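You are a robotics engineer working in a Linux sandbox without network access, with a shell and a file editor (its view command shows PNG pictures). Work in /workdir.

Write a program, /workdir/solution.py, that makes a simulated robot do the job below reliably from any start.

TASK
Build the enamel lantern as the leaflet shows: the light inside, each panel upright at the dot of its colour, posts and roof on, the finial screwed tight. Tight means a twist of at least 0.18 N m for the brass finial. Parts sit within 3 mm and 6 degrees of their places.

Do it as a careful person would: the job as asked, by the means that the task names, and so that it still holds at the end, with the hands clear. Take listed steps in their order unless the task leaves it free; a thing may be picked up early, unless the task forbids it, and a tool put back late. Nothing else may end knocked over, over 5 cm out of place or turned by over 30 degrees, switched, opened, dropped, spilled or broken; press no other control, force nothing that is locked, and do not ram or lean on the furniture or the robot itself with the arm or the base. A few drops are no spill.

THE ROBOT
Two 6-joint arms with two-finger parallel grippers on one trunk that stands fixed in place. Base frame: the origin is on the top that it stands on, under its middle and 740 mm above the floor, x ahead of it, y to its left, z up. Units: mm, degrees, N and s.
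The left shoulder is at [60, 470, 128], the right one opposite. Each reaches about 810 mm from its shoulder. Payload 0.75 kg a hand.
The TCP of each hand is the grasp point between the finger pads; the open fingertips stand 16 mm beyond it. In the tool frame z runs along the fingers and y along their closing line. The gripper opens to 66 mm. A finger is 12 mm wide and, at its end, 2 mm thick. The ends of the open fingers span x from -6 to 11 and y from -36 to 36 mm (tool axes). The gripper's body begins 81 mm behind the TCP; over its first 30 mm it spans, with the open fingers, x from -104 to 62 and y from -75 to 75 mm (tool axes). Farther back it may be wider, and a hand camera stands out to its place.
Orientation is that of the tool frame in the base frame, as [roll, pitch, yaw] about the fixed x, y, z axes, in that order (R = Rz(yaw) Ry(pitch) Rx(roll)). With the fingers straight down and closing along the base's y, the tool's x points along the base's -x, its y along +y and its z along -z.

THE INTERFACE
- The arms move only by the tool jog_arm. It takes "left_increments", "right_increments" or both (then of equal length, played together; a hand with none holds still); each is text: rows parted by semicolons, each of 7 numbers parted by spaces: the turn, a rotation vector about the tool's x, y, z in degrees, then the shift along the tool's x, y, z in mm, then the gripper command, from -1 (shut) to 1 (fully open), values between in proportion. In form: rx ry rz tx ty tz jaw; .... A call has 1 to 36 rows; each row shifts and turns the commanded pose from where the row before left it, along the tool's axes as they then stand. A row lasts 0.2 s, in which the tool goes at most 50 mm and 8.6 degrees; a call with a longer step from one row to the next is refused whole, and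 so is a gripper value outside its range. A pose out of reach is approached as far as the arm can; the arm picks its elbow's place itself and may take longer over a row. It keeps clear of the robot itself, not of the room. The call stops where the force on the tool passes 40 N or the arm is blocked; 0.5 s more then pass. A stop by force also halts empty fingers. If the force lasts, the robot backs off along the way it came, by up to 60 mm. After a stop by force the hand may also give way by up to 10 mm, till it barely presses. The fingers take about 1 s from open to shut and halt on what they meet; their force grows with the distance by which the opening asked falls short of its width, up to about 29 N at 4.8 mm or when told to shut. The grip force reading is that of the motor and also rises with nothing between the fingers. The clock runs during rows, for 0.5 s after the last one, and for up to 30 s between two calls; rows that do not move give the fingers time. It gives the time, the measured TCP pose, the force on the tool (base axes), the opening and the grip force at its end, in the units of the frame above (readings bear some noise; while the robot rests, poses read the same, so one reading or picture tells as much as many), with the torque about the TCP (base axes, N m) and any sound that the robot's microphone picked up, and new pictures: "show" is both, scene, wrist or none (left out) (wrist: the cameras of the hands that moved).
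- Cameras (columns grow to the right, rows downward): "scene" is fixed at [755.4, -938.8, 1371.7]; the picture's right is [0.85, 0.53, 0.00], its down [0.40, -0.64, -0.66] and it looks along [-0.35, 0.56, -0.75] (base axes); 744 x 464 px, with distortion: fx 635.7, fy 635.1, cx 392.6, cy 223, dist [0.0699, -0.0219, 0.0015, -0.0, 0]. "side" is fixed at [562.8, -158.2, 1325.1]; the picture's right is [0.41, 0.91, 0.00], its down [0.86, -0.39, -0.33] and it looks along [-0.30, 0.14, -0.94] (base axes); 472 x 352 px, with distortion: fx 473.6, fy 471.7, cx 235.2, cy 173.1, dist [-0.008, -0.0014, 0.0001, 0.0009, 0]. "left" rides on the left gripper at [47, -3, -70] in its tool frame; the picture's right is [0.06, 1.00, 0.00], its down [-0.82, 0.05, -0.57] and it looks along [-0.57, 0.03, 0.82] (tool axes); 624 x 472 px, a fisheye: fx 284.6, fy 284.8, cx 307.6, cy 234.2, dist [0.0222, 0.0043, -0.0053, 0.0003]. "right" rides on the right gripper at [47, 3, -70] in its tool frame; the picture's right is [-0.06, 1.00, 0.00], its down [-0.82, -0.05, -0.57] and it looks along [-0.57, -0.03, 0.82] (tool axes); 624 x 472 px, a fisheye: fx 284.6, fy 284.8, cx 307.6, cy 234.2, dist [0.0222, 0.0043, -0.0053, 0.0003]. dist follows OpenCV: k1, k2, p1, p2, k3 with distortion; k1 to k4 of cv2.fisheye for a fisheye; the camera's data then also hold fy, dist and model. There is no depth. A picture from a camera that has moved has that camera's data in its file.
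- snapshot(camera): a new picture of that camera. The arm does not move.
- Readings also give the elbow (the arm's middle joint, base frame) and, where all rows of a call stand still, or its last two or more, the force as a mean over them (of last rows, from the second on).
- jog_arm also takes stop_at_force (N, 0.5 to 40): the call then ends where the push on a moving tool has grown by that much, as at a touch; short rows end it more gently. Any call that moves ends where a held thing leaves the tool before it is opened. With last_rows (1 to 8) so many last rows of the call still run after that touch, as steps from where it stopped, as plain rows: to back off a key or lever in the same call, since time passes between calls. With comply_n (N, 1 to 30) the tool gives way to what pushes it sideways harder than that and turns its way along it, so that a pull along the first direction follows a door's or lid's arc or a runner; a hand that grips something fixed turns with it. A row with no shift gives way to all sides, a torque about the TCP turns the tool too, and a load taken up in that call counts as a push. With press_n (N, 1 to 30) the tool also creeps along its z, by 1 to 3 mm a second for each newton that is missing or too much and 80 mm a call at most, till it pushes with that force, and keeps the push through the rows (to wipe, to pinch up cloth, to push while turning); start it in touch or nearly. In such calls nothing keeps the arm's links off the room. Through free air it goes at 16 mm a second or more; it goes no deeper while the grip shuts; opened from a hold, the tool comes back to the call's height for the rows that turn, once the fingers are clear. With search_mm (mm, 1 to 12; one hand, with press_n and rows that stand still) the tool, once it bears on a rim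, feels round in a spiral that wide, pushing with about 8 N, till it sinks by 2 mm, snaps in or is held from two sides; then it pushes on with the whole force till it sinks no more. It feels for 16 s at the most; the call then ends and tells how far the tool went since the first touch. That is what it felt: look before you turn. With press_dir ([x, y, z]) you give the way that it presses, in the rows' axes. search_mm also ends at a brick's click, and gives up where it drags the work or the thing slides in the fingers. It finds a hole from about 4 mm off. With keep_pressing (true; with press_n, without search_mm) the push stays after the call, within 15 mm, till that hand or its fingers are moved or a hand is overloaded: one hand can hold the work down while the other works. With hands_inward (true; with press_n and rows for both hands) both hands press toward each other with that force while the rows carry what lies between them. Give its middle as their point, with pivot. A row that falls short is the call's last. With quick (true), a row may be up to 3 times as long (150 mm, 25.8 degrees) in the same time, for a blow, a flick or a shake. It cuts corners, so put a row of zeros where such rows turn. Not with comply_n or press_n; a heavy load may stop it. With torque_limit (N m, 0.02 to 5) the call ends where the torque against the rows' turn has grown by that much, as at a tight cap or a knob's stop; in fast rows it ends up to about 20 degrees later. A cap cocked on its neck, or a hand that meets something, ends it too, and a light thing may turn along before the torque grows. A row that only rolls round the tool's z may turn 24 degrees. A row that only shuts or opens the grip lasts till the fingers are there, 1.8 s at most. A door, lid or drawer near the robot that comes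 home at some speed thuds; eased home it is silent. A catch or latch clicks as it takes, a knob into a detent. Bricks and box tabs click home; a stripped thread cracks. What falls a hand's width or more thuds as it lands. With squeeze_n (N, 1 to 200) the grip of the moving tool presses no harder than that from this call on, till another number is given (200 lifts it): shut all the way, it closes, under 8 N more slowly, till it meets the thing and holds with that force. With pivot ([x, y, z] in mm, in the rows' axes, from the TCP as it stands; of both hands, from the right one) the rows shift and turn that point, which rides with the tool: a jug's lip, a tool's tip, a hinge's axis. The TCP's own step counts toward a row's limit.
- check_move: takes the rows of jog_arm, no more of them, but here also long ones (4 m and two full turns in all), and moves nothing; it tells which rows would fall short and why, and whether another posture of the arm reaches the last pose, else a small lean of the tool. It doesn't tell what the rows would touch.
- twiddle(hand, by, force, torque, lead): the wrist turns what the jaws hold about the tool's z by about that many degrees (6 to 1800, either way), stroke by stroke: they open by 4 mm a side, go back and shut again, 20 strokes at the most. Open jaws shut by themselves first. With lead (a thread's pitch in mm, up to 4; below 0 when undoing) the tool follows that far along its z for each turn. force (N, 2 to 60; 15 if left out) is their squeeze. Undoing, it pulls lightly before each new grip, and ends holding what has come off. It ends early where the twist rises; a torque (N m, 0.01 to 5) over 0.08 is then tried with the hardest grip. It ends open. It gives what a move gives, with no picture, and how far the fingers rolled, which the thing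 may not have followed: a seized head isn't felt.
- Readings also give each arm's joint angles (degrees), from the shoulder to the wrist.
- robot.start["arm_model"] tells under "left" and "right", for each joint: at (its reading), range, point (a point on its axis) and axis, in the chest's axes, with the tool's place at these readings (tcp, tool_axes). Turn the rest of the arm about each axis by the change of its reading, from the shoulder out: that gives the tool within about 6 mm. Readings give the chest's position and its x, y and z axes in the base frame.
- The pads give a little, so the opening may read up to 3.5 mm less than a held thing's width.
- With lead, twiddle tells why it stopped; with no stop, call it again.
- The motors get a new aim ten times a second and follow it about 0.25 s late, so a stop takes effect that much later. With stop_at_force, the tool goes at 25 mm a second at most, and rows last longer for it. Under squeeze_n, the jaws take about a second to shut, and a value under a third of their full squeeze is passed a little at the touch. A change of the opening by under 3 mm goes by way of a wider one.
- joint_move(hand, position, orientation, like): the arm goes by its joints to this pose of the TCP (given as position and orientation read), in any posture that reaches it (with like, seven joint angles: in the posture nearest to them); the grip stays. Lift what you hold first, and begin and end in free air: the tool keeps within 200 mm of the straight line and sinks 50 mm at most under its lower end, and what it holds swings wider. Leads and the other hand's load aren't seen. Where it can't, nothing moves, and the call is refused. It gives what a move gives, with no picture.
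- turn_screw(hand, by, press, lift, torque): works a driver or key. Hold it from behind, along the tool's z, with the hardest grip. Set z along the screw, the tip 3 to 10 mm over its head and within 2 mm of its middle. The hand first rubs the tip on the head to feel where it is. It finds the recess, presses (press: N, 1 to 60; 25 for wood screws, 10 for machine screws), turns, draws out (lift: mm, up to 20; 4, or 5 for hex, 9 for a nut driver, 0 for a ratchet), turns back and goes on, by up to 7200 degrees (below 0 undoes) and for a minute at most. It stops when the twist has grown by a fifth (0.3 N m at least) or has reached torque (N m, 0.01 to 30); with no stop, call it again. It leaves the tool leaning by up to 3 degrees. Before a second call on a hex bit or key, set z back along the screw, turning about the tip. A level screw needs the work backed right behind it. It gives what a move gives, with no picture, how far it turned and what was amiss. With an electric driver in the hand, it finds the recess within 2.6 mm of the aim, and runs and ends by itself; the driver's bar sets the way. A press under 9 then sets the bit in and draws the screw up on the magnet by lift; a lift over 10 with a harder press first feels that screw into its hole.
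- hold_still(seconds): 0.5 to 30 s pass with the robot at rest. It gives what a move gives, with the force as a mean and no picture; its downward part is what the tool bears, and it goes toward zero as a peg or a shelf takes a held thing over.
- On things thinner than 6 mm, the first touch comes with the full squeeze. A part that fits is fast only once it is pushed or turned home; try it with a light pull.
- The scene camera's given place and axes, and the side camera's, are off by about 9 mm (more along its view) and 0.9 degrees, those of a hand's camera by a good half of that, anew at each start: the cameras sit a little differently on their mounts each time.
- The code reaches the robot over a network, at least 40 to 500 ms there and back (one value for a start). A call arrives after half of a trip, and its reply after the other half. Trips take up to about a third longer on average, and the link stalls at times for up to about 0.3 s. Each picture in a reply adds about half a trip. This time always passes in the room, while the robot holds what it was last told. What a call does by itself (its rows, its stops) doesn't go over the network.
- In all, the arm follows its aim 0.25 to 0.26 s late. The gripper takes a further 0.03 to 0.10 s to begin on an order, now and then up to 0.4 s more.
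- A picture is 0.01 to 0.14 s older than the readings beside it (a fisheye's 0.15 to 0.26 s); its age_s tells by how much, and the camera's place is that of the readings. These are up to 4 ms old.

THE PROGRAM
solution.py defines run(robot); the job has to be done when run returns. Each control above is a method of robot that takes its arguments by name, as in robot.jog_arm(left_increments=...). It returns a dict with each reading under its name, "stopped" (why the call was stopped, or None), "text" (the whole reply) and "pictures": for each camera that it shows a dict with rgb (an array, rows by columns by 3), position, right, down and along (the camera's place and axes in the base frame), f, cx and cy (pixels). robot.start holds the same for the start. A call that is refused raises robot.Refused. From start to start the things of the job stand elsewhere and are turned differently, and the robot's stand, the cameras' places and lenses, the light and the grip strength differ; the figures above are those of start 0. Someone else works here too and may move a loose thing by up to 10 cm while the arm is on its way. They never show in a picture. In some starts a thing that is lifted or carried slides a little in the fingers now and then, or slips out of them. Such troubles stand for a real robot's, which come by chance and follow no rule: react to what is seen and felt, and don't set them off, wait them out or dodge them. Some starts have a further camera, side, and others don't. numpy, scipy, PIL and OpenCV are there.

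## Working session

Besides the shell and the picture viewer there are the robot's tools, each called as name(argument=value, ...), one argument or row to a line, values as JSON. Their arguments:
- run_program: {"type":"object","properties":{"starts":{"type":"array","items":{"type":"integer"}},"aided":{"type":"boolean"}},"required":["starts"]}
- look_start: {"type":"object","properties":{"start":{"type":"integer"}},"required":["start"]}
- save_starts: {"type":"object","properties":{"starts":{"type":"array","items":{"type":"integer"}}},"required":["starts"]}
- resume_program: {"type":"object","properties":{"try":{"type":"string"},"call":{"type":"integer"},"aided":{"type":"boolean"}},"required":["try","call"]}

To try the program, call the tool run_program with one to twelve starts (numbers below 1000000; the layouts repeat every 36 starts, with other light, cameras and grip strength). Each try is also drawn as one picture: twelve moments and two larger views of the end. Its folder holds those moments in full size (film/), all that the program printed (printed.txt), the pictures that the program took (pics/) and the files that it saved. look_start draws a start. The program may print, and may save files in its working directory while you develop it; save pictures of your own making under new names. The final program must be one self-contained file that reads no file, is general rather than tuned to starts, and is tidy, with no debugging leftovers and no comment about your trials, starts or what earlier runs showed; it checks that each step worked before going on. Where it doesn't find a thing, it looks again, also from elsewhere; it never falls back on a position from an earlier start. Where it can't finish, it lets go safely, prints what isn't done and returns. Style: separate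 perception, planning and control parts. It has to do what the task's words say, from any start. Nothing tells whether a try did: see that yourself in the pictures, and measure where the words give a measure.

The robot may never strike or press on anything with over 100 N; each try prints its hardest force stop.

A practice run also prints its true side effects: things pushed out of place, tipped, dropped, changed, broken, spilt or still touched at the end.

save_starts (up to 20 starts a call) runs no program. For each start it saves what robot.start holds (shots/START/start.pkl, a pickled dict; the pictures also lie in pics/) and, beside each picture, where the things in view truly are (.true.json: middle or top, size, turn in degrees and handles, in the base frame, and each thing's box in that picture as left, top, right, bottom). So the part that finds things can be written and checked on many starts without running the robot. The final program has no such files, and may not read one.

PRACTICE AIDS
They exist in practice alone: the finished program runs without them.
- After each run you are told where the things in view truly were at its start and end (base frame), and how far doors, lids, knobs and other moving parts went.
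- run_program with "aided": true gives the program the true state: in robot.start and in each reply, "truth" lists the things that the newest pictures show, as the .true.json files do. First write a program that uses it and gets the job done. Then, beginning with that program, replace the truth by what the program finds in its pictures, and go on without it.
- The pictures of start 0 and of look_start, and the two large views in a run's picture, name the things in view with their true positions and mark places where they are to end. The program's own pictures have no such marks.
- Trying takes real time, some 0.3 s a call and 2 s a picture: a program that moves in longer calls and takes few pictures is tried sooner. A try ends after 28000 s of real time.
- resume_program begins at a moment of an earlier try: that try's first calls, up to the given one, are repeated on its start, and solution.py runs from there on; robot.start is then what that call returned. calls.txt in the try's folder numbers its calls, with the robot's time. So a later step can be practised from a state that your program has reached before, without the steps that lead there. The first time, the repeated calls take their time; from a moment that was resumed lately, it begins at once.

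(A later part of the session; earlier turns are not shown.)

View /workdir/pics/m.png

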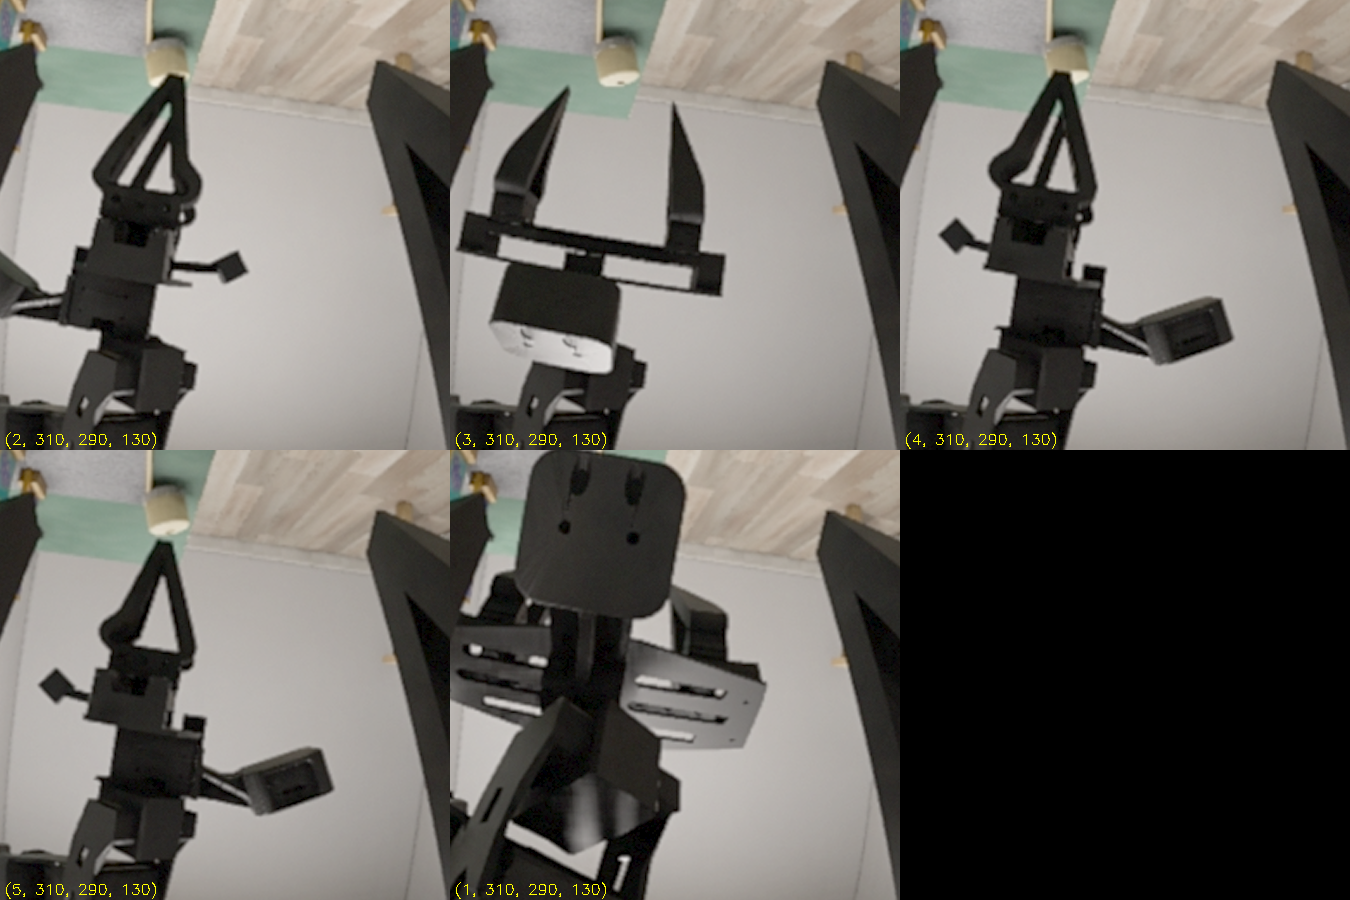

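```bash
cd /workdir; ls; ls dev runs; cat dev/lib0.py dev/kin0.py dev/v0.py dev/edge0.py
```

```text
dev
pics
runs
shots
solution.py
start0
summ.py
summ2.py
dev:
V.npy
__pycache__
crop.py
edge0.py
fits7.pkl
kin0.py
lib0.py
mount.pkl
mounts7.pkl
sheet.py
t1.py
t2.py
t3.py
t4.py
t5.py
t6.py
t7.py
t8.py
t9.py
v0.py

runs:
003_start11
004_start11
005_start11
005_start3
006_start11
006_start20
006_start3
007_start22
007_start29
007_start4
008_start25
import numpy as np, time, pickle, os
from scipy.spatial.transform import Rotation as Rot
np.set_printoptions(precision=2,suppress=True,linewidth=200)
def rpy(o): return Rot.from_euler('xyz',o,degrees=True).as_matrix()
def rv(v): return Rot.from_rotvec(np.array(v,float),degrees=True).as_matrix()
DOWN=np.diag([-1.,1,-1])
def ori(yaw=0,pitch=0,roll=0):
    return rv([0,0,yaw])@DOWN@rv([0,pitch,0])@rv([roll,0,0])
class Arm:
    def __init__(s,robot,side):
        s.r=robot;s.side=side;s.last=robot.start
        s.p,s.R=s.meas();s.jaw=1
    def meas(s):
        return np.array(s.last[s.side+'_position'],float),rpy(s.last[s.side+'_orientation'])
    def rows(s,p,R,jaw,step=30,ang=6,hold=0):
        w=Rot.from_matrix(s.R.T@R).as_rotvec(degrees=True)
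        n=int(max(1,np.ceil(np.linalg.norm(p-s.p)/step),np.ceil(np.linalg.norm(w)/ang)))
        out=[];Rc=s.R.copy()
        for i in range(n):
            d=Rc.T@((p-s.p)/n)
            out.append([*(w/n),*d,jaw]);Rc=Rc@rv(w/n)
        out+=[[0,0,0,0,0,0,jaw]]*hold
        return out
    def go(s,p=None,R=None,jaw=None,step=30,ang=6,hold=0,quiet=False,**kw):
        p=s.p if p is None else np.array(p,float);R=s.R if R is None else R
        jaw=s.jaw if jaw is None else jaw
        rows=s.rows(p,R,jaw,step,ang,hold)
        for i in range(0,len(rows),36):
            txt=';'.join(' '.join(f'{x:.4f}' for x in r) for r in rows[i:i+36])
            s.last=s.r.jog_arm(**{s.side+'_increments':txt},**kw)
            if s.last['stopped']: print('STOP',s.last['stopped']);break
        s.p,s.R,s.jaw=p,R,jaw
        mp,mR=s.meas()
        if not quiet: print(s.side,'t',s.last['t'],'cmd',p,'err',mp-p,Rot.from_matrix(mR@R.T).as_rotvec(degrees=True),'F',s.last[s.side+'_force'],'q',s.last[s.side+'_joint angles'],'open',s.last[s.side+'_opening'])
        return s.last
    def snap(s,cam=None):
        r=s.r.snapshot(camera=cam or s.side)
        return r
CAM=np.array([47.,0,-70]);ALONG=np.array([-.57,0,.82])
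def view(target,yaw,pitch,dist,off=15):
    """TCP pose that shows the target `off` degrees above the picture's middle."""
    R=ori(yaw,pitch)
    d=rv([0,off,0])@ALONG
    c=np.array(target,float)-dist*(R@d)
    return c-R@CAM,R
LOG=[]
def shot(a,name):
    r=a.snap()
    LOG.append(dict(name=name,side=a.side,pic=r['pictures'][a.side],read={k:v for k,v in a.last.items() if k not in('pictures','text')},truth=r.get('truth'),cmd=(a.p,a.R)))
    pickle.dump(LOG,open('log.pkl','wb'))
def play(a,Ts,jaw=None,**kw):
    """rows through a list of 4x4 poses"""
    jaw=a.jaw if jaw is None else jaw
    rows=[];p,R=a.p,a.R
    for T in Ts:
        rows.append([*Rot.from_matrix(R.T@T[:3,:3]).as_rotvec(degrees=True),*(R.T@(T[:3,3]-p)),jaw]);p,R=T[:3,3].copy(),T[:3,:3].copy()
    a.last=a.r.jog_arm(**{a.side+'_increments':';'.join(' '.join(f'{x:.5f}' for x in r) for r in rows)},**kw)
    if a.last['stopped']: print('STOP',a.last['stopped'])
    a.p,a.R,a.jaw=p,R,jaw
    return a.last
from v0 import *
def chain(q,side):
    s=1 if side=='right' else -1
    T=pose(p=[60,-s*470,128]);S=[]
    for a,ax,off in zip(q,[(0,0,1),(0,1,0),(0,1,0),(0,0,1),(0,1,0),(0,0,1)],[(0,0,0),(0,0,0),(60,0,300),(0,0,0),(0,0,300),(0,0,0)]):
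        ax=np.array(ax,float)*(s if ax[2] else 1)
        T=T@pose(rv(ax*a),off);S.append((T[:3,:3]@ax,T[:3,3]))
    T=T@pose(p=(0,0,199.5))
    return T,S
def fk(q,side): return chain(q,side)[0]
def jac(q,side):
    T,S=chain(q,side)
    return np.array([np.r_[a,np.cross(a,T[:3,3]-p)*np.pi/180] for a,p in S]).T
def ik(T,q,side):
    q=np.array(q,float)
    for i in range(20):
        F=fk(q,side);e=np.r_[logr(T[:3,:3]@F[:3,:3].T),T[:3,3]-F[:3,3]]
        d=np.linalg.solve(jac(q,side),e);q+=d*min(1,20/abs(d).max()) if abs(d).max()>0 else 0
        if abs(d).max()<1e-5:break
    return q
def q6(r,side): return np.array(r[side+'_joint angles'])[[0,1,3,4,5,6]]
def Tread(r,side): return pose(rpy(r[side+'_orientation']),r[side+'_position'])
import numpy as np,cv2,pickle
from scipy.spatial.transform import Rotation as Rot
from scipy.optimize import least_squares
np.set_printoptions(precision=2,suppress=True,linewidth=200)
def rv(v): return Rot.from_rotvec(np.array(v,float),degrees=True).as_matrix()
def rpy(o): return Rot.from_euler('xyz',o,degrees=True).as_matrix()
def logr(R): return Rot.from_matrix(R).as_rotvec(degrees=True)
def pose(R=np.eye(3),p=(0,0,0)):
    T=np.eye(4);T[:3,:3]=R;T[:3,3]=p;return T
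def ex(x): return pose(rv(x[:3]),x[3:6])
def lg(T): return np.r_[logr(T[:3,:3]),T[:3,3]]
inv=np.linalg.inv
def ap(T,P): return P@T[:3,:3].T+T[:3,3]
def campose(pic):
    R=np.c_[pic['right'],pic['down'],pic['along']];u,_,v=np.linalg.svd(R)
    return pose(u@v,pic['position'])
def proj(pic,P):
    r=np.hypot(P[...,0],P[...,1])+1e-9;th=np.arctan2(r,P[...,2]);k=pic['dist'];t2=th*th
    d=th*(1+t2*(k[0]+t2*(k[1]+t2*(k[2]+t2*k[3]))))/r
    return np.stack([pic['f']*d*P[...,0]+pic['cx'],pic['fy']*d*P[...,1]+pic['cy']],-1)
def ray(pic,uv):
    uv=np.array(uv,float);x=(uv[...,0]-pic['cx'])/pic['f'];y=(uv[...,1]-pic['cy'])/pic['fy'];d=np.hypot(x,y)+1e-9;th=d.copy();k=pic['dist']
    for i in range(8):
        t2=th*th;th=d/(1+t2*(k[0]+t2*(k[1]+t2*(k[2]+t2*k[3]))))
    s=np.sin(th)/d
    return np.stack([x*s,y*s,np.cos(th)],-1)
def ortho(pic,T,z,c,half,res=.5):
    g=np.arange(-half,half,res);X,Y=np.meshgrid(g+c[0],-g+c[1])
    uv=proj(pic,ap(inv(T),np.stack([X,Y,np.full_like(X,z)],-1))).astype(np.float32)
    return cv2.remap(pic['rgb'],uv[...,0],uv[...,1],cv2.INTER_CUBIC)
from v0 import *
def line(a,b,n):
    a=np.array(a,float);b=np.array(b,float);t=(np.arange(n)+.5)/n
    return a+t[:,None]*(b-a),np.tile((b-a)/np.linalg.norm(b-a),(n,1))
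def circle(c,r,n):
    a=np.arange(n)*2*np.pi/n
    return np.array(c,float)+r*np.c_[np.cos(a),np.sin(a),0*a],np.c_[-np.sin(a),np.cos(a),0*a]
def sample(ch,uv):
    return cv2.remap(ch,uv[...,0].astype(np.float32),uv[...,1].astype(np.float32),cv2.INTER_CUBIC,borderMode=cv2.BORDER_REPLICATE)
def search(ch,uv,nrm,reach,sign=1,step=.25):
    """falling edge along nrm (sign=1), or any (sign=0)"""
    s=np.arange(-reach-1,reach+1.01,step);t=np.c_[-nrm[:,1],nrm[:,0]]
    prof=sum(sample(ch,uv[:,None]+s[None,:,None]*nrm[:,None]+k*t[:,None]) for k in(-1,0,1))/3
    k=int(round(.75/step));g=prof[:,:-2*k]-prof[:,2*k:];s=s[k:-k]
    if g.ndim==3: g=np.linalg.norm(g,axis=2)
    elif sign==0: g=abs(g)
    pk=(g[:,1:-1]>=g[:,:-2])&(g[:,1:-1]>g[:,2:])
    sc=np.where(pk,g[:,1:-1],0)*np.exp(-.5*(s[1:-1]/(reach*.8))**2)
    j=sc.argmax(1)+1;i=np.arange(len(j));a,b,c=g[i,j-1],g[i,j],g[i,j+1]
    return s[j]+step*np.clip(.5*(a-c)/(a-2*b+c-1e-9),-1,1),np.where(sc.max(1)>0,b,0)
def normals(pic,T,P,D):
    uv=proj(pic,ap(T,P));t=proj(pic,ap(T,P+.05*D))-uv;t/=np.linalg.norm(t,axis=1,keepdims=True)+1e-12
    return uv,np.c_[-t[:,1],t[:,0]]
def draw(pic,pts,box=None,s=3,gamma=.8):
    im=pic['rgb']
    if box is None: box=(0,0,im.shape[1],im.shape[0])
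    M=np.array([[s,0,-box[0]*s],[0,s,-box[1]*s]],float)
    c=cv2.warpAffine(im,M,(int(box[2]*s),int(box[3]*s)),flags=cv2.INTER_CUBIC);c=(255*(c/255.)**gamma).astype(np.uint8)
    for uv,col in pts:
        for q in (np.asarray(uv).reshape(-1,2)-box[:2])*s:
            if np.all(abs(q)<5000): cv2.circle(c,(int(q[0]*16),int(q[1]*16)),16,col,-1,cv2.LINE_AA,4)
    return c
```

```bash
cd /workdir; cat dev/t7.py dev/t8.py dev/t9.py dev/sheet.py dev/crop.py; cat solution.py
```

```text
from edge0 import *
from kin0 import *
from sheet import sheet
from scipy.sparse import lil_matrix
M={};G=[]
for s in('left','right'):
    A=[]
    for r in(4,22,29):
        L=[l for l in pickle.load(open(f'../runs/007_start{r}/log.pkl','rb')) if l['side']==s]
        B=[inv(Tread(l['read'],s))@campose(l['pic']) for l in L];A+=B
        print(s,np.round(np.median([lg(a) for a in B],0),3),np.std([lg(a) for a in B],0))
        G.append((s,[(l['pic'],l['read'][s+'_opening']) for l in L if l['read'][s+'_opening']>10][::2]))
    M[s]=ex(np.median([lg(a) for a in A],0))
    for n in range(40):
        d=pickle.load(open(f'../shots/{n}/start.pkl','rb'));G.append((s,[(d['pictures'][s],d[s+'_opening'])]))
M={"left":ex([-28.08,-26.46,83.62,47.5,-2.7,-69.8]),"right":ex([-26.85,-28.5,90.2,47.5,2.7,-69.8])};pickle.dump(M,open("mount.pkl","wb"))
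# vertices: far base, tip far, tip near, outer tip, outer base, knuckle a,b, hole a,b,c,d
V=np.array([[-25,7,-50],[-1,.5,18],[9,0,16],[9,1.5,16],[19,24,-32],[28,16,-48],[28,24,-48],[4,3,-12],[9.6,8,-38],[14,8,-45],[-3,8,-52],[10,8,-52]],float)
V=np.load('V.npy') if False else V
L0=pickle.load(open('/workdir/runs/007_start4/log.pkl','rb'))[0]['pic'];T0=inv(M['right']@ex([0.04,0.26,0.43,-1.63,0.26,-5.26]))
def lift(uv,plane):
    n,c=plane;T=inv(T0);d=T[:3,:3]@ray(L0,uv);o=T[:3,3];P=o+d*(c-n@o)/(n@d);return np.array([P[0],-P[1]-33,P[2]])
Y=lambda y:(np.array([0,-1.,0]),33+y);X=lambda x:(np.array([1.,0,0]),x)
V=np.array([lift((177.5,410),Y(7)),lift((225,205),Y(.3)),lift((220,183),Y(0)),lift((217,184),X(11)),lift((80,247),X(21)),lift((68,247.5),X(27)),lift((42,246),X(27)),lift((170,257.5),Y(5)),lift((128.5,298.5),Y(8)),lift((82,327),Y(8)),lift((118,365),Y(8))])
print(V)
SEG=[(0,1,16),(1,2,6),(3,4,16),(5,6,4),(8,7,6),(10,9,6)]
def model(V,o):
    P=[];D=[]
    for sg in(-1,1):
        W=(V+[0,o/2,0])*[1,sg,1]
        for a,b,n in SEG:
            p,d=line(W[a],W[b],n+2);P.append(p[1:-1]);D.append(-d[1:-1]*sg)
    return np.vstack(P),np.vstack(D)
Ts=[];lum=lambda pic:np.log(pic['rgb'].astype(np.float32).mean(2)+15)
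for s,ims in G:
    pic,o=ims[0];P,D=model(V,o);f=cv2.GaussianBlur(lum(pic),(0,0),1.5);x=np.array([0,0,0,0,0,0.])
    uv,n=normals(pic,inv(M[s]),P,D)
    for st,k in((1.5,8),(.5,3)):
        g=np.arange(-k,k+1)*st;c=np.stack(np.meshgrid(g,g,g),-1).reshape(-1,3)+x[3:]
        uv=proj(pic,ap(inv(M[s]),P)[None]-c[:,None])
        sc=np.clip(sample(f,uv+2*n)-sample(f,uv-2*n),-1,1).mean(1);x[3:]=c[sc.argmax()]
    Ts.append(x.copy())
    if len(ims)>1:print(x,sc.max())
Ts=np.array(Ts);print(Ts.mean(0),Ts.std(0))
for it,reach in enumerate([5,4,3,2,2,1.5]):
    obs=[]
    for (s,ims),x in zip(G,Ts):
        ob=[]
        for pic,o in ims:
            uv,n=normals(pic,inv(M[s]@ex(x)),*model(V,o));d,st=search(-pic['rgb'].astype(np.float32).mean(2),uv,n,reach);ok=st>15
            ob.append((pic,o,ok,(uv+d[:,None]*n)[ok],n[ok]))
        obs.append(ob)
    def rr(V,s,x,ob): return np.concatenate([((proj(pic,ap(inv(M[s]@ex(x)),model(V,o)[0][ok]))-q)*n).sum(1) for pic,o,ok,q,n in ob])
    for gn in range(2):
        nv=V.size;H=np.zeros((nv+6*len(G),)*2);b=np.zeros(len(H));R=[]
        for j,((s,_),x,ob) in enumerate(zip(G,Ts,obs)):
            r=rr(V,s,x,ob);J=np.c_[np.array([(rr(V+.01*e.reshape(-1,3),s,x,ob)-r)/.01 for e in np.eye(nv)]).T,np.array([(rr(V,s,x+.01*e,ob)-r)/.01 for e in np.eye(6)]).T]
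            w=1/(1+(r/(.2*reach))**2)/.5**2;ix=np.r_[np.arange(nv),nv+6*j+np.arange(6)]
            H[np.ix_(ix,ix)]+=J.T@(w[:,None]*J);b[ix]-=J.T@(w*r);pr=1/np.array([.4,.4,.4,3,3,3])**2
            H[ix[nv:],ix[nv:]]+=pr;b[ix[nv:]]-=pr*x;R.append(r)
        H[np.arange(nv),np.arange(nv)]+=.5
        d=np.linalg.solve(H,b);V=V+d[:nv].reshape(-1,3);Ts=Ts+d[nv:].reshape(-1,6)
    print(np.median(abs(np.concatenate(R))),Ts.mean(0),Ts.std(0))
print(V.round(2).tolist());np.save('V.npy',V)
print([(g[0],t) for g,t in zip(G,Ts) if len(g[1])>1]);pickle.dump({(g[0],r):t for (g,t),r in zip([(g,t) for g,t in zip(G,Ts) if len(g[1])>1],[4,22,29]*2)},open('mounts7.pkl','wb'))
print(np.sort([np.median(abs(r)) for r in R])[-8:])
ims=[draw(G[j][1][k][0],[(proj(G[j][1][k][0],ap(inv(M[G[j][0]]@ex(Ts[j])),model(V,G[j][1][k][1])[0])),(255,0,0))],(0,150,624,300),2,.5) for j,k in((0,2),(50,0))]
sheet(ims,'/workdir/pics/m.png',1,1)
from edge0 import *
from kin0 import *
names=['zp','ad','rd','zr','a0','a1','a2','a3','Rc','rc','zc','Rp','zt','rt']
g=np.array([18,71.74,5.35,29.1,50.77,53.56,60.74,63.56,66,8.04,28.9,92.04,52.9,2.15])
V=np.load('V.npy');M=pickle.load(open('mount.pkl','rb'));M7=pickle.load(open('mounts7.pkl','rb'))
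def model(g):
    zp,ad,rd,zr,a0,a1,a2,a3,Rc,rc,zc,Rp,zt,rt=g;P=[];D=[];K=[]
    for k in range(6):
        Rm=rv([0,0,60*k]);Rs=rv([0,0,60*k+30])
        def add(e,R,kind): P.append(e[0]@R.T);D.append(e[1]@R.T);K.extend([kind]*len(e[0]))
        add(circle((ad,0,zp),rd,12),Rs,0)
        for a,s in((a0,-1),(a1,1),(a2,-1),(a3,1)): add(line((a,-20*s,zr),(a,20*s,zr),10),Rs,1)
        add(circle((Rc,0,zc),rc,20),Rm,2)
        add(line((Rp*.866,-40,zp),(Rp*.866,40,zp),12),Rs,3)
        add(circle((Rc,0,zt),rt,8),Rm,4)
    return np.vstack(P),np.vstack(D),np.array(K)
def fmask(pic,Mt,o):
    m=np.zeros((472,624),np.uint8)
    for sg in(-1,1):
        W=(np.array([V[0],V[1],V[2],V[4],[27,10,-42],[27,34,-42],[22,34,-70],[-20,34,-75],[-26,7,-75]])+[0,o/2,0])*[1,sg,1]
        P=np.vstack([line(W[i-1],W[i],8)[0] for i in range(len(W))]+[W])
        cv2.fillConvexPoly(m,cv2.convexHull(proj(pic,ap(inv(Mt),P)).astype(np.int32)),1) if 0 else cv2.fillPoly(m,[proj(pic,ap(inv(Mt),np.vstack([np.linspace(W[i-1],W[i],8) for i in range(len(W))]))).astype(np.int32)],1)
    yy,xx=np.mgrid[:472,:624];m[np.hypot(xx-307.6,yy-234.2)>325]=1;m[:2]=m[-2:]=m[:,:2]=m[:,-2:]=1
    return cv2.dilate(m,np.ones((9,9))).astype(np.float32)
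if __name__=='__main__':
  P,D,K=model(g);out=[]
  for r in(4,22,29):
    L=pickle.load(open(f'../runs/007_start{r}/log.pkl','rb'))
    for l in L:
        pic=l['pic'];s=l['side'];b=[t for t in l['truth'] if 'base' in t['name']][0];B=pose(rv([0,0,b['yaw']]),b['centre'][:2]+[0])
        Mt=M[s]@ex(M7[s,r]);Tr=Tread(l['read'],s);T=inv(Tr@Mt)@B;mask=fmask(pic,Mt,l['read'][s+'_opening'])
        f=pic['rgb'].astype(np.float32);br=cv2.GaussianBlur(np.clip(f[...,0]-f[...,2],0,200),(0,0),1.2);br=br-cv2.GaussianBlur(br,(0,0),8)
        Q=np.vstack([line((a,-22,29),(a,22,29),6)[0]@rv([0,0,60*k+30]).T for k in range(6) for a in(52.1,62.1)]+[circle((66,0,29),6,8)[0]@rv([0,0,60*k]).T for k in range(6)])
        gg=np.arange(-44,45,2.);c=np.stack(np.meshgrid(gg,gg,[-14,-7,0,7,14]),-1).reshape(-1,3);best=(-1e9,)
        for w in range(-6,7,3):
            sc=sample(br,proj(pic,ap(T,(Q@rv([0,0,w]).T)[None]+c[:,None]))).mean(1);j=sc.argmax();best=max(best,(sc[j],w,*c[j]))
        T=T@ex([0,0,*best[1:]])
        for reach in[4,3,2.5,2,2,1.5,1.5]:
            uv,n=normals(pic,T,P,D);d,st=search(f[...,:2].mean(2),uv,n,reach);d2,s2=search(f,uv,n,reach)
            m=(K==0)|(K==3);d[m]=d2[m];st[m]=s2[m];ok=(st>np.where(m,15,30))&(sample(mask,uv[None])[0]<.5);q=uv+d[:,None]*n
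            o=least_squares(lambda x:np.r_[((proj(pic,ap(T@ex(x),P[ok]))-q[ok])*n[ok]).sum(1),x*.02],np.zeros(6),loss='cauchy',f_scale=.15*reach,max_nfev=8);T=T@ex(o.x)
        W=B@inv(T)@inv(Mt);inl=(abs(o.fun[:-6])<.5).sum()/(sample(mask,uv[None])[0]<.5).sum()
        out.append(dict(r=r,s=s,Tr=Tr,q=ik(Tr,q6(l['read'],s),s),W=W,T=T,B=B,Mt=Mt,inl=inl,n=ok.sum(),obs=(ok,q,n),cov=inv(o.jac.T@o.jac),pic={k:v for k,v in pic.items() if k!='rgb'},F=l['read'][s+'_force']))
  pickle.dump(out,open('fits7.pkl','wb'))
  print(np.round(np.sort([o['inl'] for o in out]),2))
from kin0 import *
import sys
O=[o for o in pickle.load(open('fits7.pkl','rb')) if o['inl']>.6 and np.linalg.norm(o['T'][:3,3])<480]
def grav(q,s):
    T,S=chain(q,s);pts=[((S[1][1]+S[2][1])/2,.8,2),((S[2][1]+S[4][1])/2,.8,3),(S[4][1]*.55+T[:3,3]*.45,.9,6)]
    return np.array([sum(np.cross(p-S[j][1],[0,0,-9.8*m])@S[j][0] for p,m,k in pts if j<k)/1000 for j in range(6)])
def tw(o,W):
    return np.r_[logr(W[:3,:3]@o['Tr'][:3,:3].T),W[:3,3]-o['Tr'][:3,3]]
def gn(res):
    x=np.zeros(40)
    for it in range(2):
        r=res(x);J=np.array([(res(x+.01*e)-r)/.01 for e in np.eye(40)]).T;w=np.ones(len(r))
        for k in range(10):
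            d=-np.linalg.solve(J.T@(w[:,None]*J),J.T@(w*r));w[:-40]=1/(1+((r+J@d)[:-40]/2)**2)
        x=x+d
    return x
def run(use,verbose=False):
  RES=[]
  for r in(4,22,29):
    for s in('right','left'):
        X=[o for o in O if o['r']==r and o['s']==s]
        def res(x,raw=False):
            out=[]
            for o in X:
                q=o['q'];dq=x[:6]+x[6:12]*grav(q,s)*('sag' in use)+('gain' in use)*(x[28:34]*np.sin(np.radians(q))+x[34:40]*np.cos(np.radians(q)))
                T,S=chain(q+dq,s);T0=fk(q,s);T=T@inv(T0)@o['Tr']
                if 'link' in use:
                    T[:3,3]+=x[22]*(S[2][1]-S[1][1])/306+x[23]*(S[4][1]-S[2][1])/300
                    sh=pose(p=S[0][1]);T=sh@ex([x[24],x[25],0,0,0,x[26]])@inv(sh)@T
                C=T@ex(x[12:18])@o['Mt'];B=o['B']@ex([0,0,x[18],x[19],x[20],x[27]])
                Tm=o['T'].copy();Tm[:3,3]*=1+x[21]/100
                e=lg(inv(Tm)@inv(C)@B)
                out.append(np.r_[B[:3,:3]@e[:3],B[:3,:3]@e[3:]] if raw else np.linalg.solve(np.linalg.cholesky(o['cov']*.1+np.diag([.1,.1,.1,.4,.4,.4])**2),e))
            if raw:return np.array(out)
            pr=np.r_[[2]*6,[.5,.5,.5,1,1,1],[.3,.3,.3,1,1,1],.3,.3,.3,2,2,2,.5,.5,2,2,[.5]*12]
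            return np.r_[np.concatenate(out),x/pr]
        x=gn(res);e=res(x,True);RES.append(e)
        if verbose: print(r,s,len(X),'off',x[:6],'sag',x[6:12],'\n   mount',x[12:18],'base',x[18:22],x[27].round(1),'link',x[22:27],'gain',x[28:] if 'gain' in use else '','sd',1.48*np.median(abs(e),0))
  print(use,1.48*np.median(abs(np.vstack(RES)),0))
run([]);run(['sag'],True);run(['sag','link']);run(['sag','link','gain'])
import sys,pickle,numpy as np,cv2
def sheet(ims,out,cols=3,scale=1,labels=None):
    h,w=ims[0].shape[:2];h=int(h*scale);w=int(w*scale)
    rows=(len(ims)+cols-1)//cols
    S=np.zeros((rows*h,cols*w,3),np.uint8)
    for i,im in enumerate(ims):
        im=cv2.resize(im,(w,h),interpolation=cv2.INTER_CUBIC if scale>=1 else cv2.INTER_AREA).copy()
        if labels: cv2.putText(im,str(labels[i]),(4,h-6),0,.5,(255,255,0),1)
        S[i//cols*h:(i//cols+1)*h,i%cols*w:(i%cols+1)*w]=im
    cv2.imwrite(out,S[...,::-1])
if __name__=='__main__':
    L=pickle.load(open(sys.argv[1]+'/log.pkl','rb'))
    idx=eval(sys.argv[2]);cols=int(sys.argv[3]);sc=float(sys.argv[4])
    rot=len(sys.argv)>5
    sheet([L[i]['pic']['rgb'][::-1,::-1] if rot else L[i]['pic']['rgb'] for i in idx],'/workdir/pics/m.png',cols,sc,[f"{i} {L[i]['name']}" for i in idx])
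import sys,pickle,numpy as np,cv2
from sheet import sheet
def crops(L,items,out,size=450,cols=3,gamma=1):
    ims=[]
    for i,x,y,h in items:
        im=L[i]['pic']['rgb'] if not isinstance(L[i],np.ndarray) else L[i]
        s=size/(2*h)
        M=np.array([[s,0,-(x-h)*s],[0,s,-(y-h)*s]],float)
        c=cv2.warpAffine(im,M,(size,size),flags=cv2.INTER_CUBIC)
        c=(255*(c/255.)**gamma).astype(np.uint8)
        ims.append(c)
    sheet(ims,out,cols,1,[str(i) for i in items])
if __name__=='__main__':
    L=pickle.load(open(sys.argv[1]+'/log.pkl','rb'))
    crops(L,eval(sys.argv[2]),'/workdir/pics/m.png',gamma=float(sys.argv[3]) if len(sys.argv)>3 else 1)
import sys,os
sys.path.insert(0,'/workdir/dev')
from lib0 import *
from kin0 import *
import io,contextlib
def run(robot):
  with contextlib.redirect_stdout(open('out.txt','w')):
    a=Arm(robot,'right');L=Arm(robot,'left');L.go(L.p+[0,0,60]);L.go([270,400,280],ori(0))
    a.go([a.p[0],a.p[1],280]);a.go([250,-100,280],ori(0))
    def check(Ts):
        rows=[];p,R=a.p,a.R
        for T in Ts:
            rows.append([*logr(R.T@T[:3,:3]),*(R.T@(T[:3,3]-p)),a.jaw]);p,R=T[:3,3].copy(),T[:3,:3].copy()
        return robot.check_move(right_increments=';'.join(' '.join(f'{x:.4f}' for x in r) for r in rows))
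    for jaw in(-.8,):
      a.go(jaw=jaw,hold=3)
      for yaw in(-90,-60,-30,0,30,60,90,120,150,180,210):
        r=check([pose(ori(yaw/2),[250,-50,230]),pose(ori(yaw),[220,0,130])]+[pose(ori(yaw),[x,0,130]) for x in range(200,49,-10)])
        print(yaw,{k:v for k,v in r.items() if k!='pictures'})
    q=ik(pose(ori(20),[260,-120,270]),q6(a.last,'right'),'right')
    r=robot.joint_move(hand='right',position=[260,-120,270],orientation=list(Rot.from_matrix(ori(20)).as_euler('xyz',degrees=True)),like=list(np.insert(q,2,0)));print(r['text'])
    a.p=np.array([260,-120,270.]);a.R=ori(20);a.last=r
    for d in([0,0,20],[0,0,-20],[20,0,0],[-20,0,0],[0,20,0],[0,-20,0]): a.go(a.p+d,step=5)
    a.go([330,-150,200],ori(90),jaw=1,hold=3);a.go([330,-150,120],ori(90));shot(a,'g');a.snap('scene')
    a.go([330,-150,120],ori(90,45),hold=2);a.snap('scene');a.snap('side')
    L.go([330,60,150],ori(-90,-40),hold=2);shot(L,'g')
    a.go([330,-150,120],ori(180,0),hold=2);shot(L,'g')
    a.go([330,-150,120],ori(90,0),hold=2);shot(L,'g')
    a.go([330,-150,120],ori(0,0),hold=2);shot(L,'g')
    a.go([330,-150,120],ori(0,0),jaw=-.8,hold=4);shot(L,'g')
```

View /workdir/start0/pics/000_scene.png

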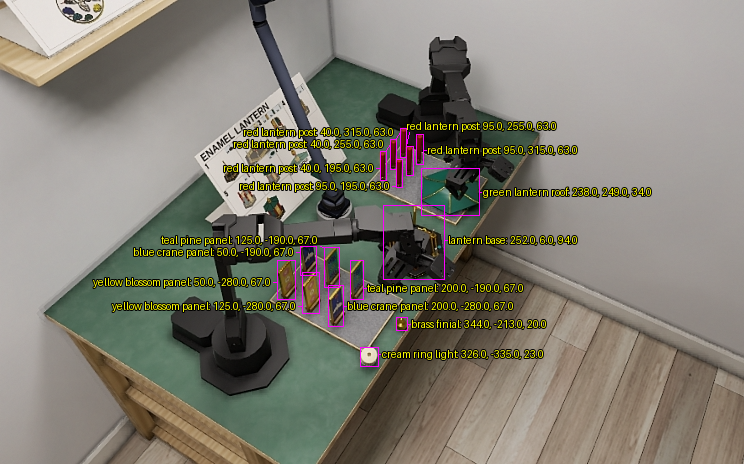

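View /workdir/start0/pics/000_side.png

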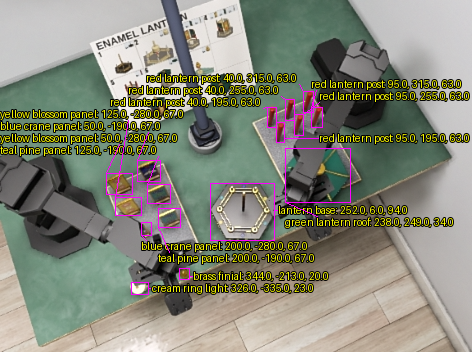

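```bash
cd /workdir; cat summ2.py; ls shots/0 shots/0/pics; cat shots/0/pics/*scene.true.json | head -c 5000; python3 dev/sheet.py runs/004_start11 "[20,22,24,26,33,37]" 3 0.7
```

```text
import json,glob,pickle,numpy as np
def truth(s):
    th={}
    for f in glob.glob(f'shots/{s}/pics/*.true.json'):
        for t in json.load(open(f))['things']:
            th[(t['name'],tuple(t['centre']))]=t
    return list(th.values())
if __name__=='__main__':
  for s in range(36):
    T=truth(s)
    def g(n): return [t for t in T if n in t['name']]
    o=f'{s:2d} '
    for n in ['base','roof','finial','light']:
        x=g(n)
        o+=f"{n[0]}:"+(' '.join(str(int(v)) for v in x[0]['centre']+[x[0]['yaw'],x[0]['tilt']]) if x else '-')+' | '
    p=sorted(g('panel'),key=lambda t:t['centre']); q=sorted(g('post'),key=lambda t:t['centre'])
    o+=f"{len(p)} {p[0]['centre'][:2]} {p[0]['yaw']} {len(q)} {q[0]['centre'][:2]} {q[0]['yaw']}"
    others=[t['name'] for t in T if not any(k in t['name'] for k in ['base','roof','finial','light','panel','post'])]
    print(o,others)
shots/0:
pics
start.pkl

shots/0/pics:
000_left.json
000_left.png
000_left.true.json
000_right.json
000_right.png
000_right.true.json
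000_scene.json
000_scene.png
000_scene.true.json
000_side.json
000_side.png
000_side.true.json
{"time_s": 0.0, "things": [{"name": "lantern base", "centre": [252.0, 6.0, 94.0], "size": [188.0, 163.0, 187.0], "yaw": -56.0, "tilt": 0, "foot_top_z": [0.0, 187.0], "box": [383, 205, 444, 279]}, {"name": "blue crane panel", "centre": [200.0, -280.0, 67.0], "size": [46.0, 6.0, 114.0], "yaw": 90.0, "tilt": 0, "foot_top_z": [10.0, 124.0], "box": [328, 285, 343, 326]}, {"name": "teal pine panel", "centre": [125.0, -190.0, 67.0], "size": [46.0, 6.0, 114.0], "yaw": 90.0, "tilt": 0, "foot_top_z": [10.0, 124.0], "box": [324, 247, 339, 287]}, {"name": "yellow blossom panel", "centre": [50.0, -280.0, 67.0], "size": [46.0, 6.0, 114.0], "yaw": 90.0, "tilt": 0, "foot_top_z": [10.0, 124.0], "box": [277, 260, 295, 299]}, {"name": "blue crane panel", "centre": [50.0, -190.0, 67.0], "size": [46.0, 6.0, 114.0], "yaw": 90.0, "tilt": 0, "foot_top_z": [10.0, 124.0], "box": [300, 246, 316, 275]}, {"name": "teal pine panel", "centre": [200.0, -190.0, 67.0], "size": [46.0, 6.0, 114.0], "yaw": 90.0, "tilt": 0, "foot_top_z": [10.0, 124.0], "box": [350, 260, 363, 299]}, {"name": "yellow blossom panel", "centre": [125.0, -280.0, 67.0], "size": [46.0, 6.0, 114.0], "yaw": 90.0, "tilt": 0, "foot_top_z": [10.0, 124.0], "box": [302, 272, 319, 313]}, {"name": "red lantern post", "centre": [95.0, 195.0, 63.0], "size": [16.0, 16.0, 105.0], "yaw": 90.0, "tilt": 0, "foot_top_z": [10.0, 115.0], "box": [396, 159, 402, 187]}, {"name": "red lantern post", "centre": [95.0, 255.0, 63.0], "size": [16.0, 16.0, 105.0], "yaw": 90.0, "tilt": 0, "foot_top_z": [10.0, 115.0], "box": [406, 146, 413, 175]}, {"name": "red lantern post", "centre": [95.0, 315.0, 63.0], "size": [16.0, 16.0, 105.0], "yaw": 90.0, "tilt": 0, "foot_top_z":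 [10.0, 115.0], "box": [416, 134, 423, 164]}, {"name": "red lantern post", "centre": [40.0, 195.0, 63.0], "size": [16.0, 16.0, 105.0], "yaw": 90.0, "tilt": 0, "foot_top_z": [10.0, 115.0], "box": [380, 151, 386, 180]}, {"name": "red lantern post", "centre": [40.0, 255.0, 63.0], "size": [16.0, 16.0, 105.0], "yaw": 90.0, "tilt": 0, "foot_top_z": [10.0, 115.0], "box": [390, 139, 396, 169]}, {"name": "red lantern post", "centre": [40.0, 315.0, 63.0], "size": [16.0, 16.0, 105.0], "yaw": 90.0, "tilt": 0, "foot_top_z": [10.0, 115.0], "box": [400, 128, 406, 157]}, {"name": "cream ring light", "centre": [326.0, -335.0, 23.0], "size": [40.0, 38.0, 37.0], "yaw": 49.0, "tilt": 18, "foot_top_z": [0.0, 47.0], "box": [360, 347, 378, 366]}, {"name": "green lantern roof", "centre": [238.0, 249.0, 34.0], "size": [188.0, 163.0, 47.0], "yaw": -3.0, "tilt": 0, "foot_top_z": [10.0, 57.0], "box": [421, 168, 479, 215]}, {"name": "brass finial", "centre": [344.0, -213.0, 20.0], "size": [27.0, 27.0, 39.0], "yaw": -120.0, "tilt": 0, "foot_top_z": [0.0, 39.0], "box": [396, 317, 407, 330]}]}
```

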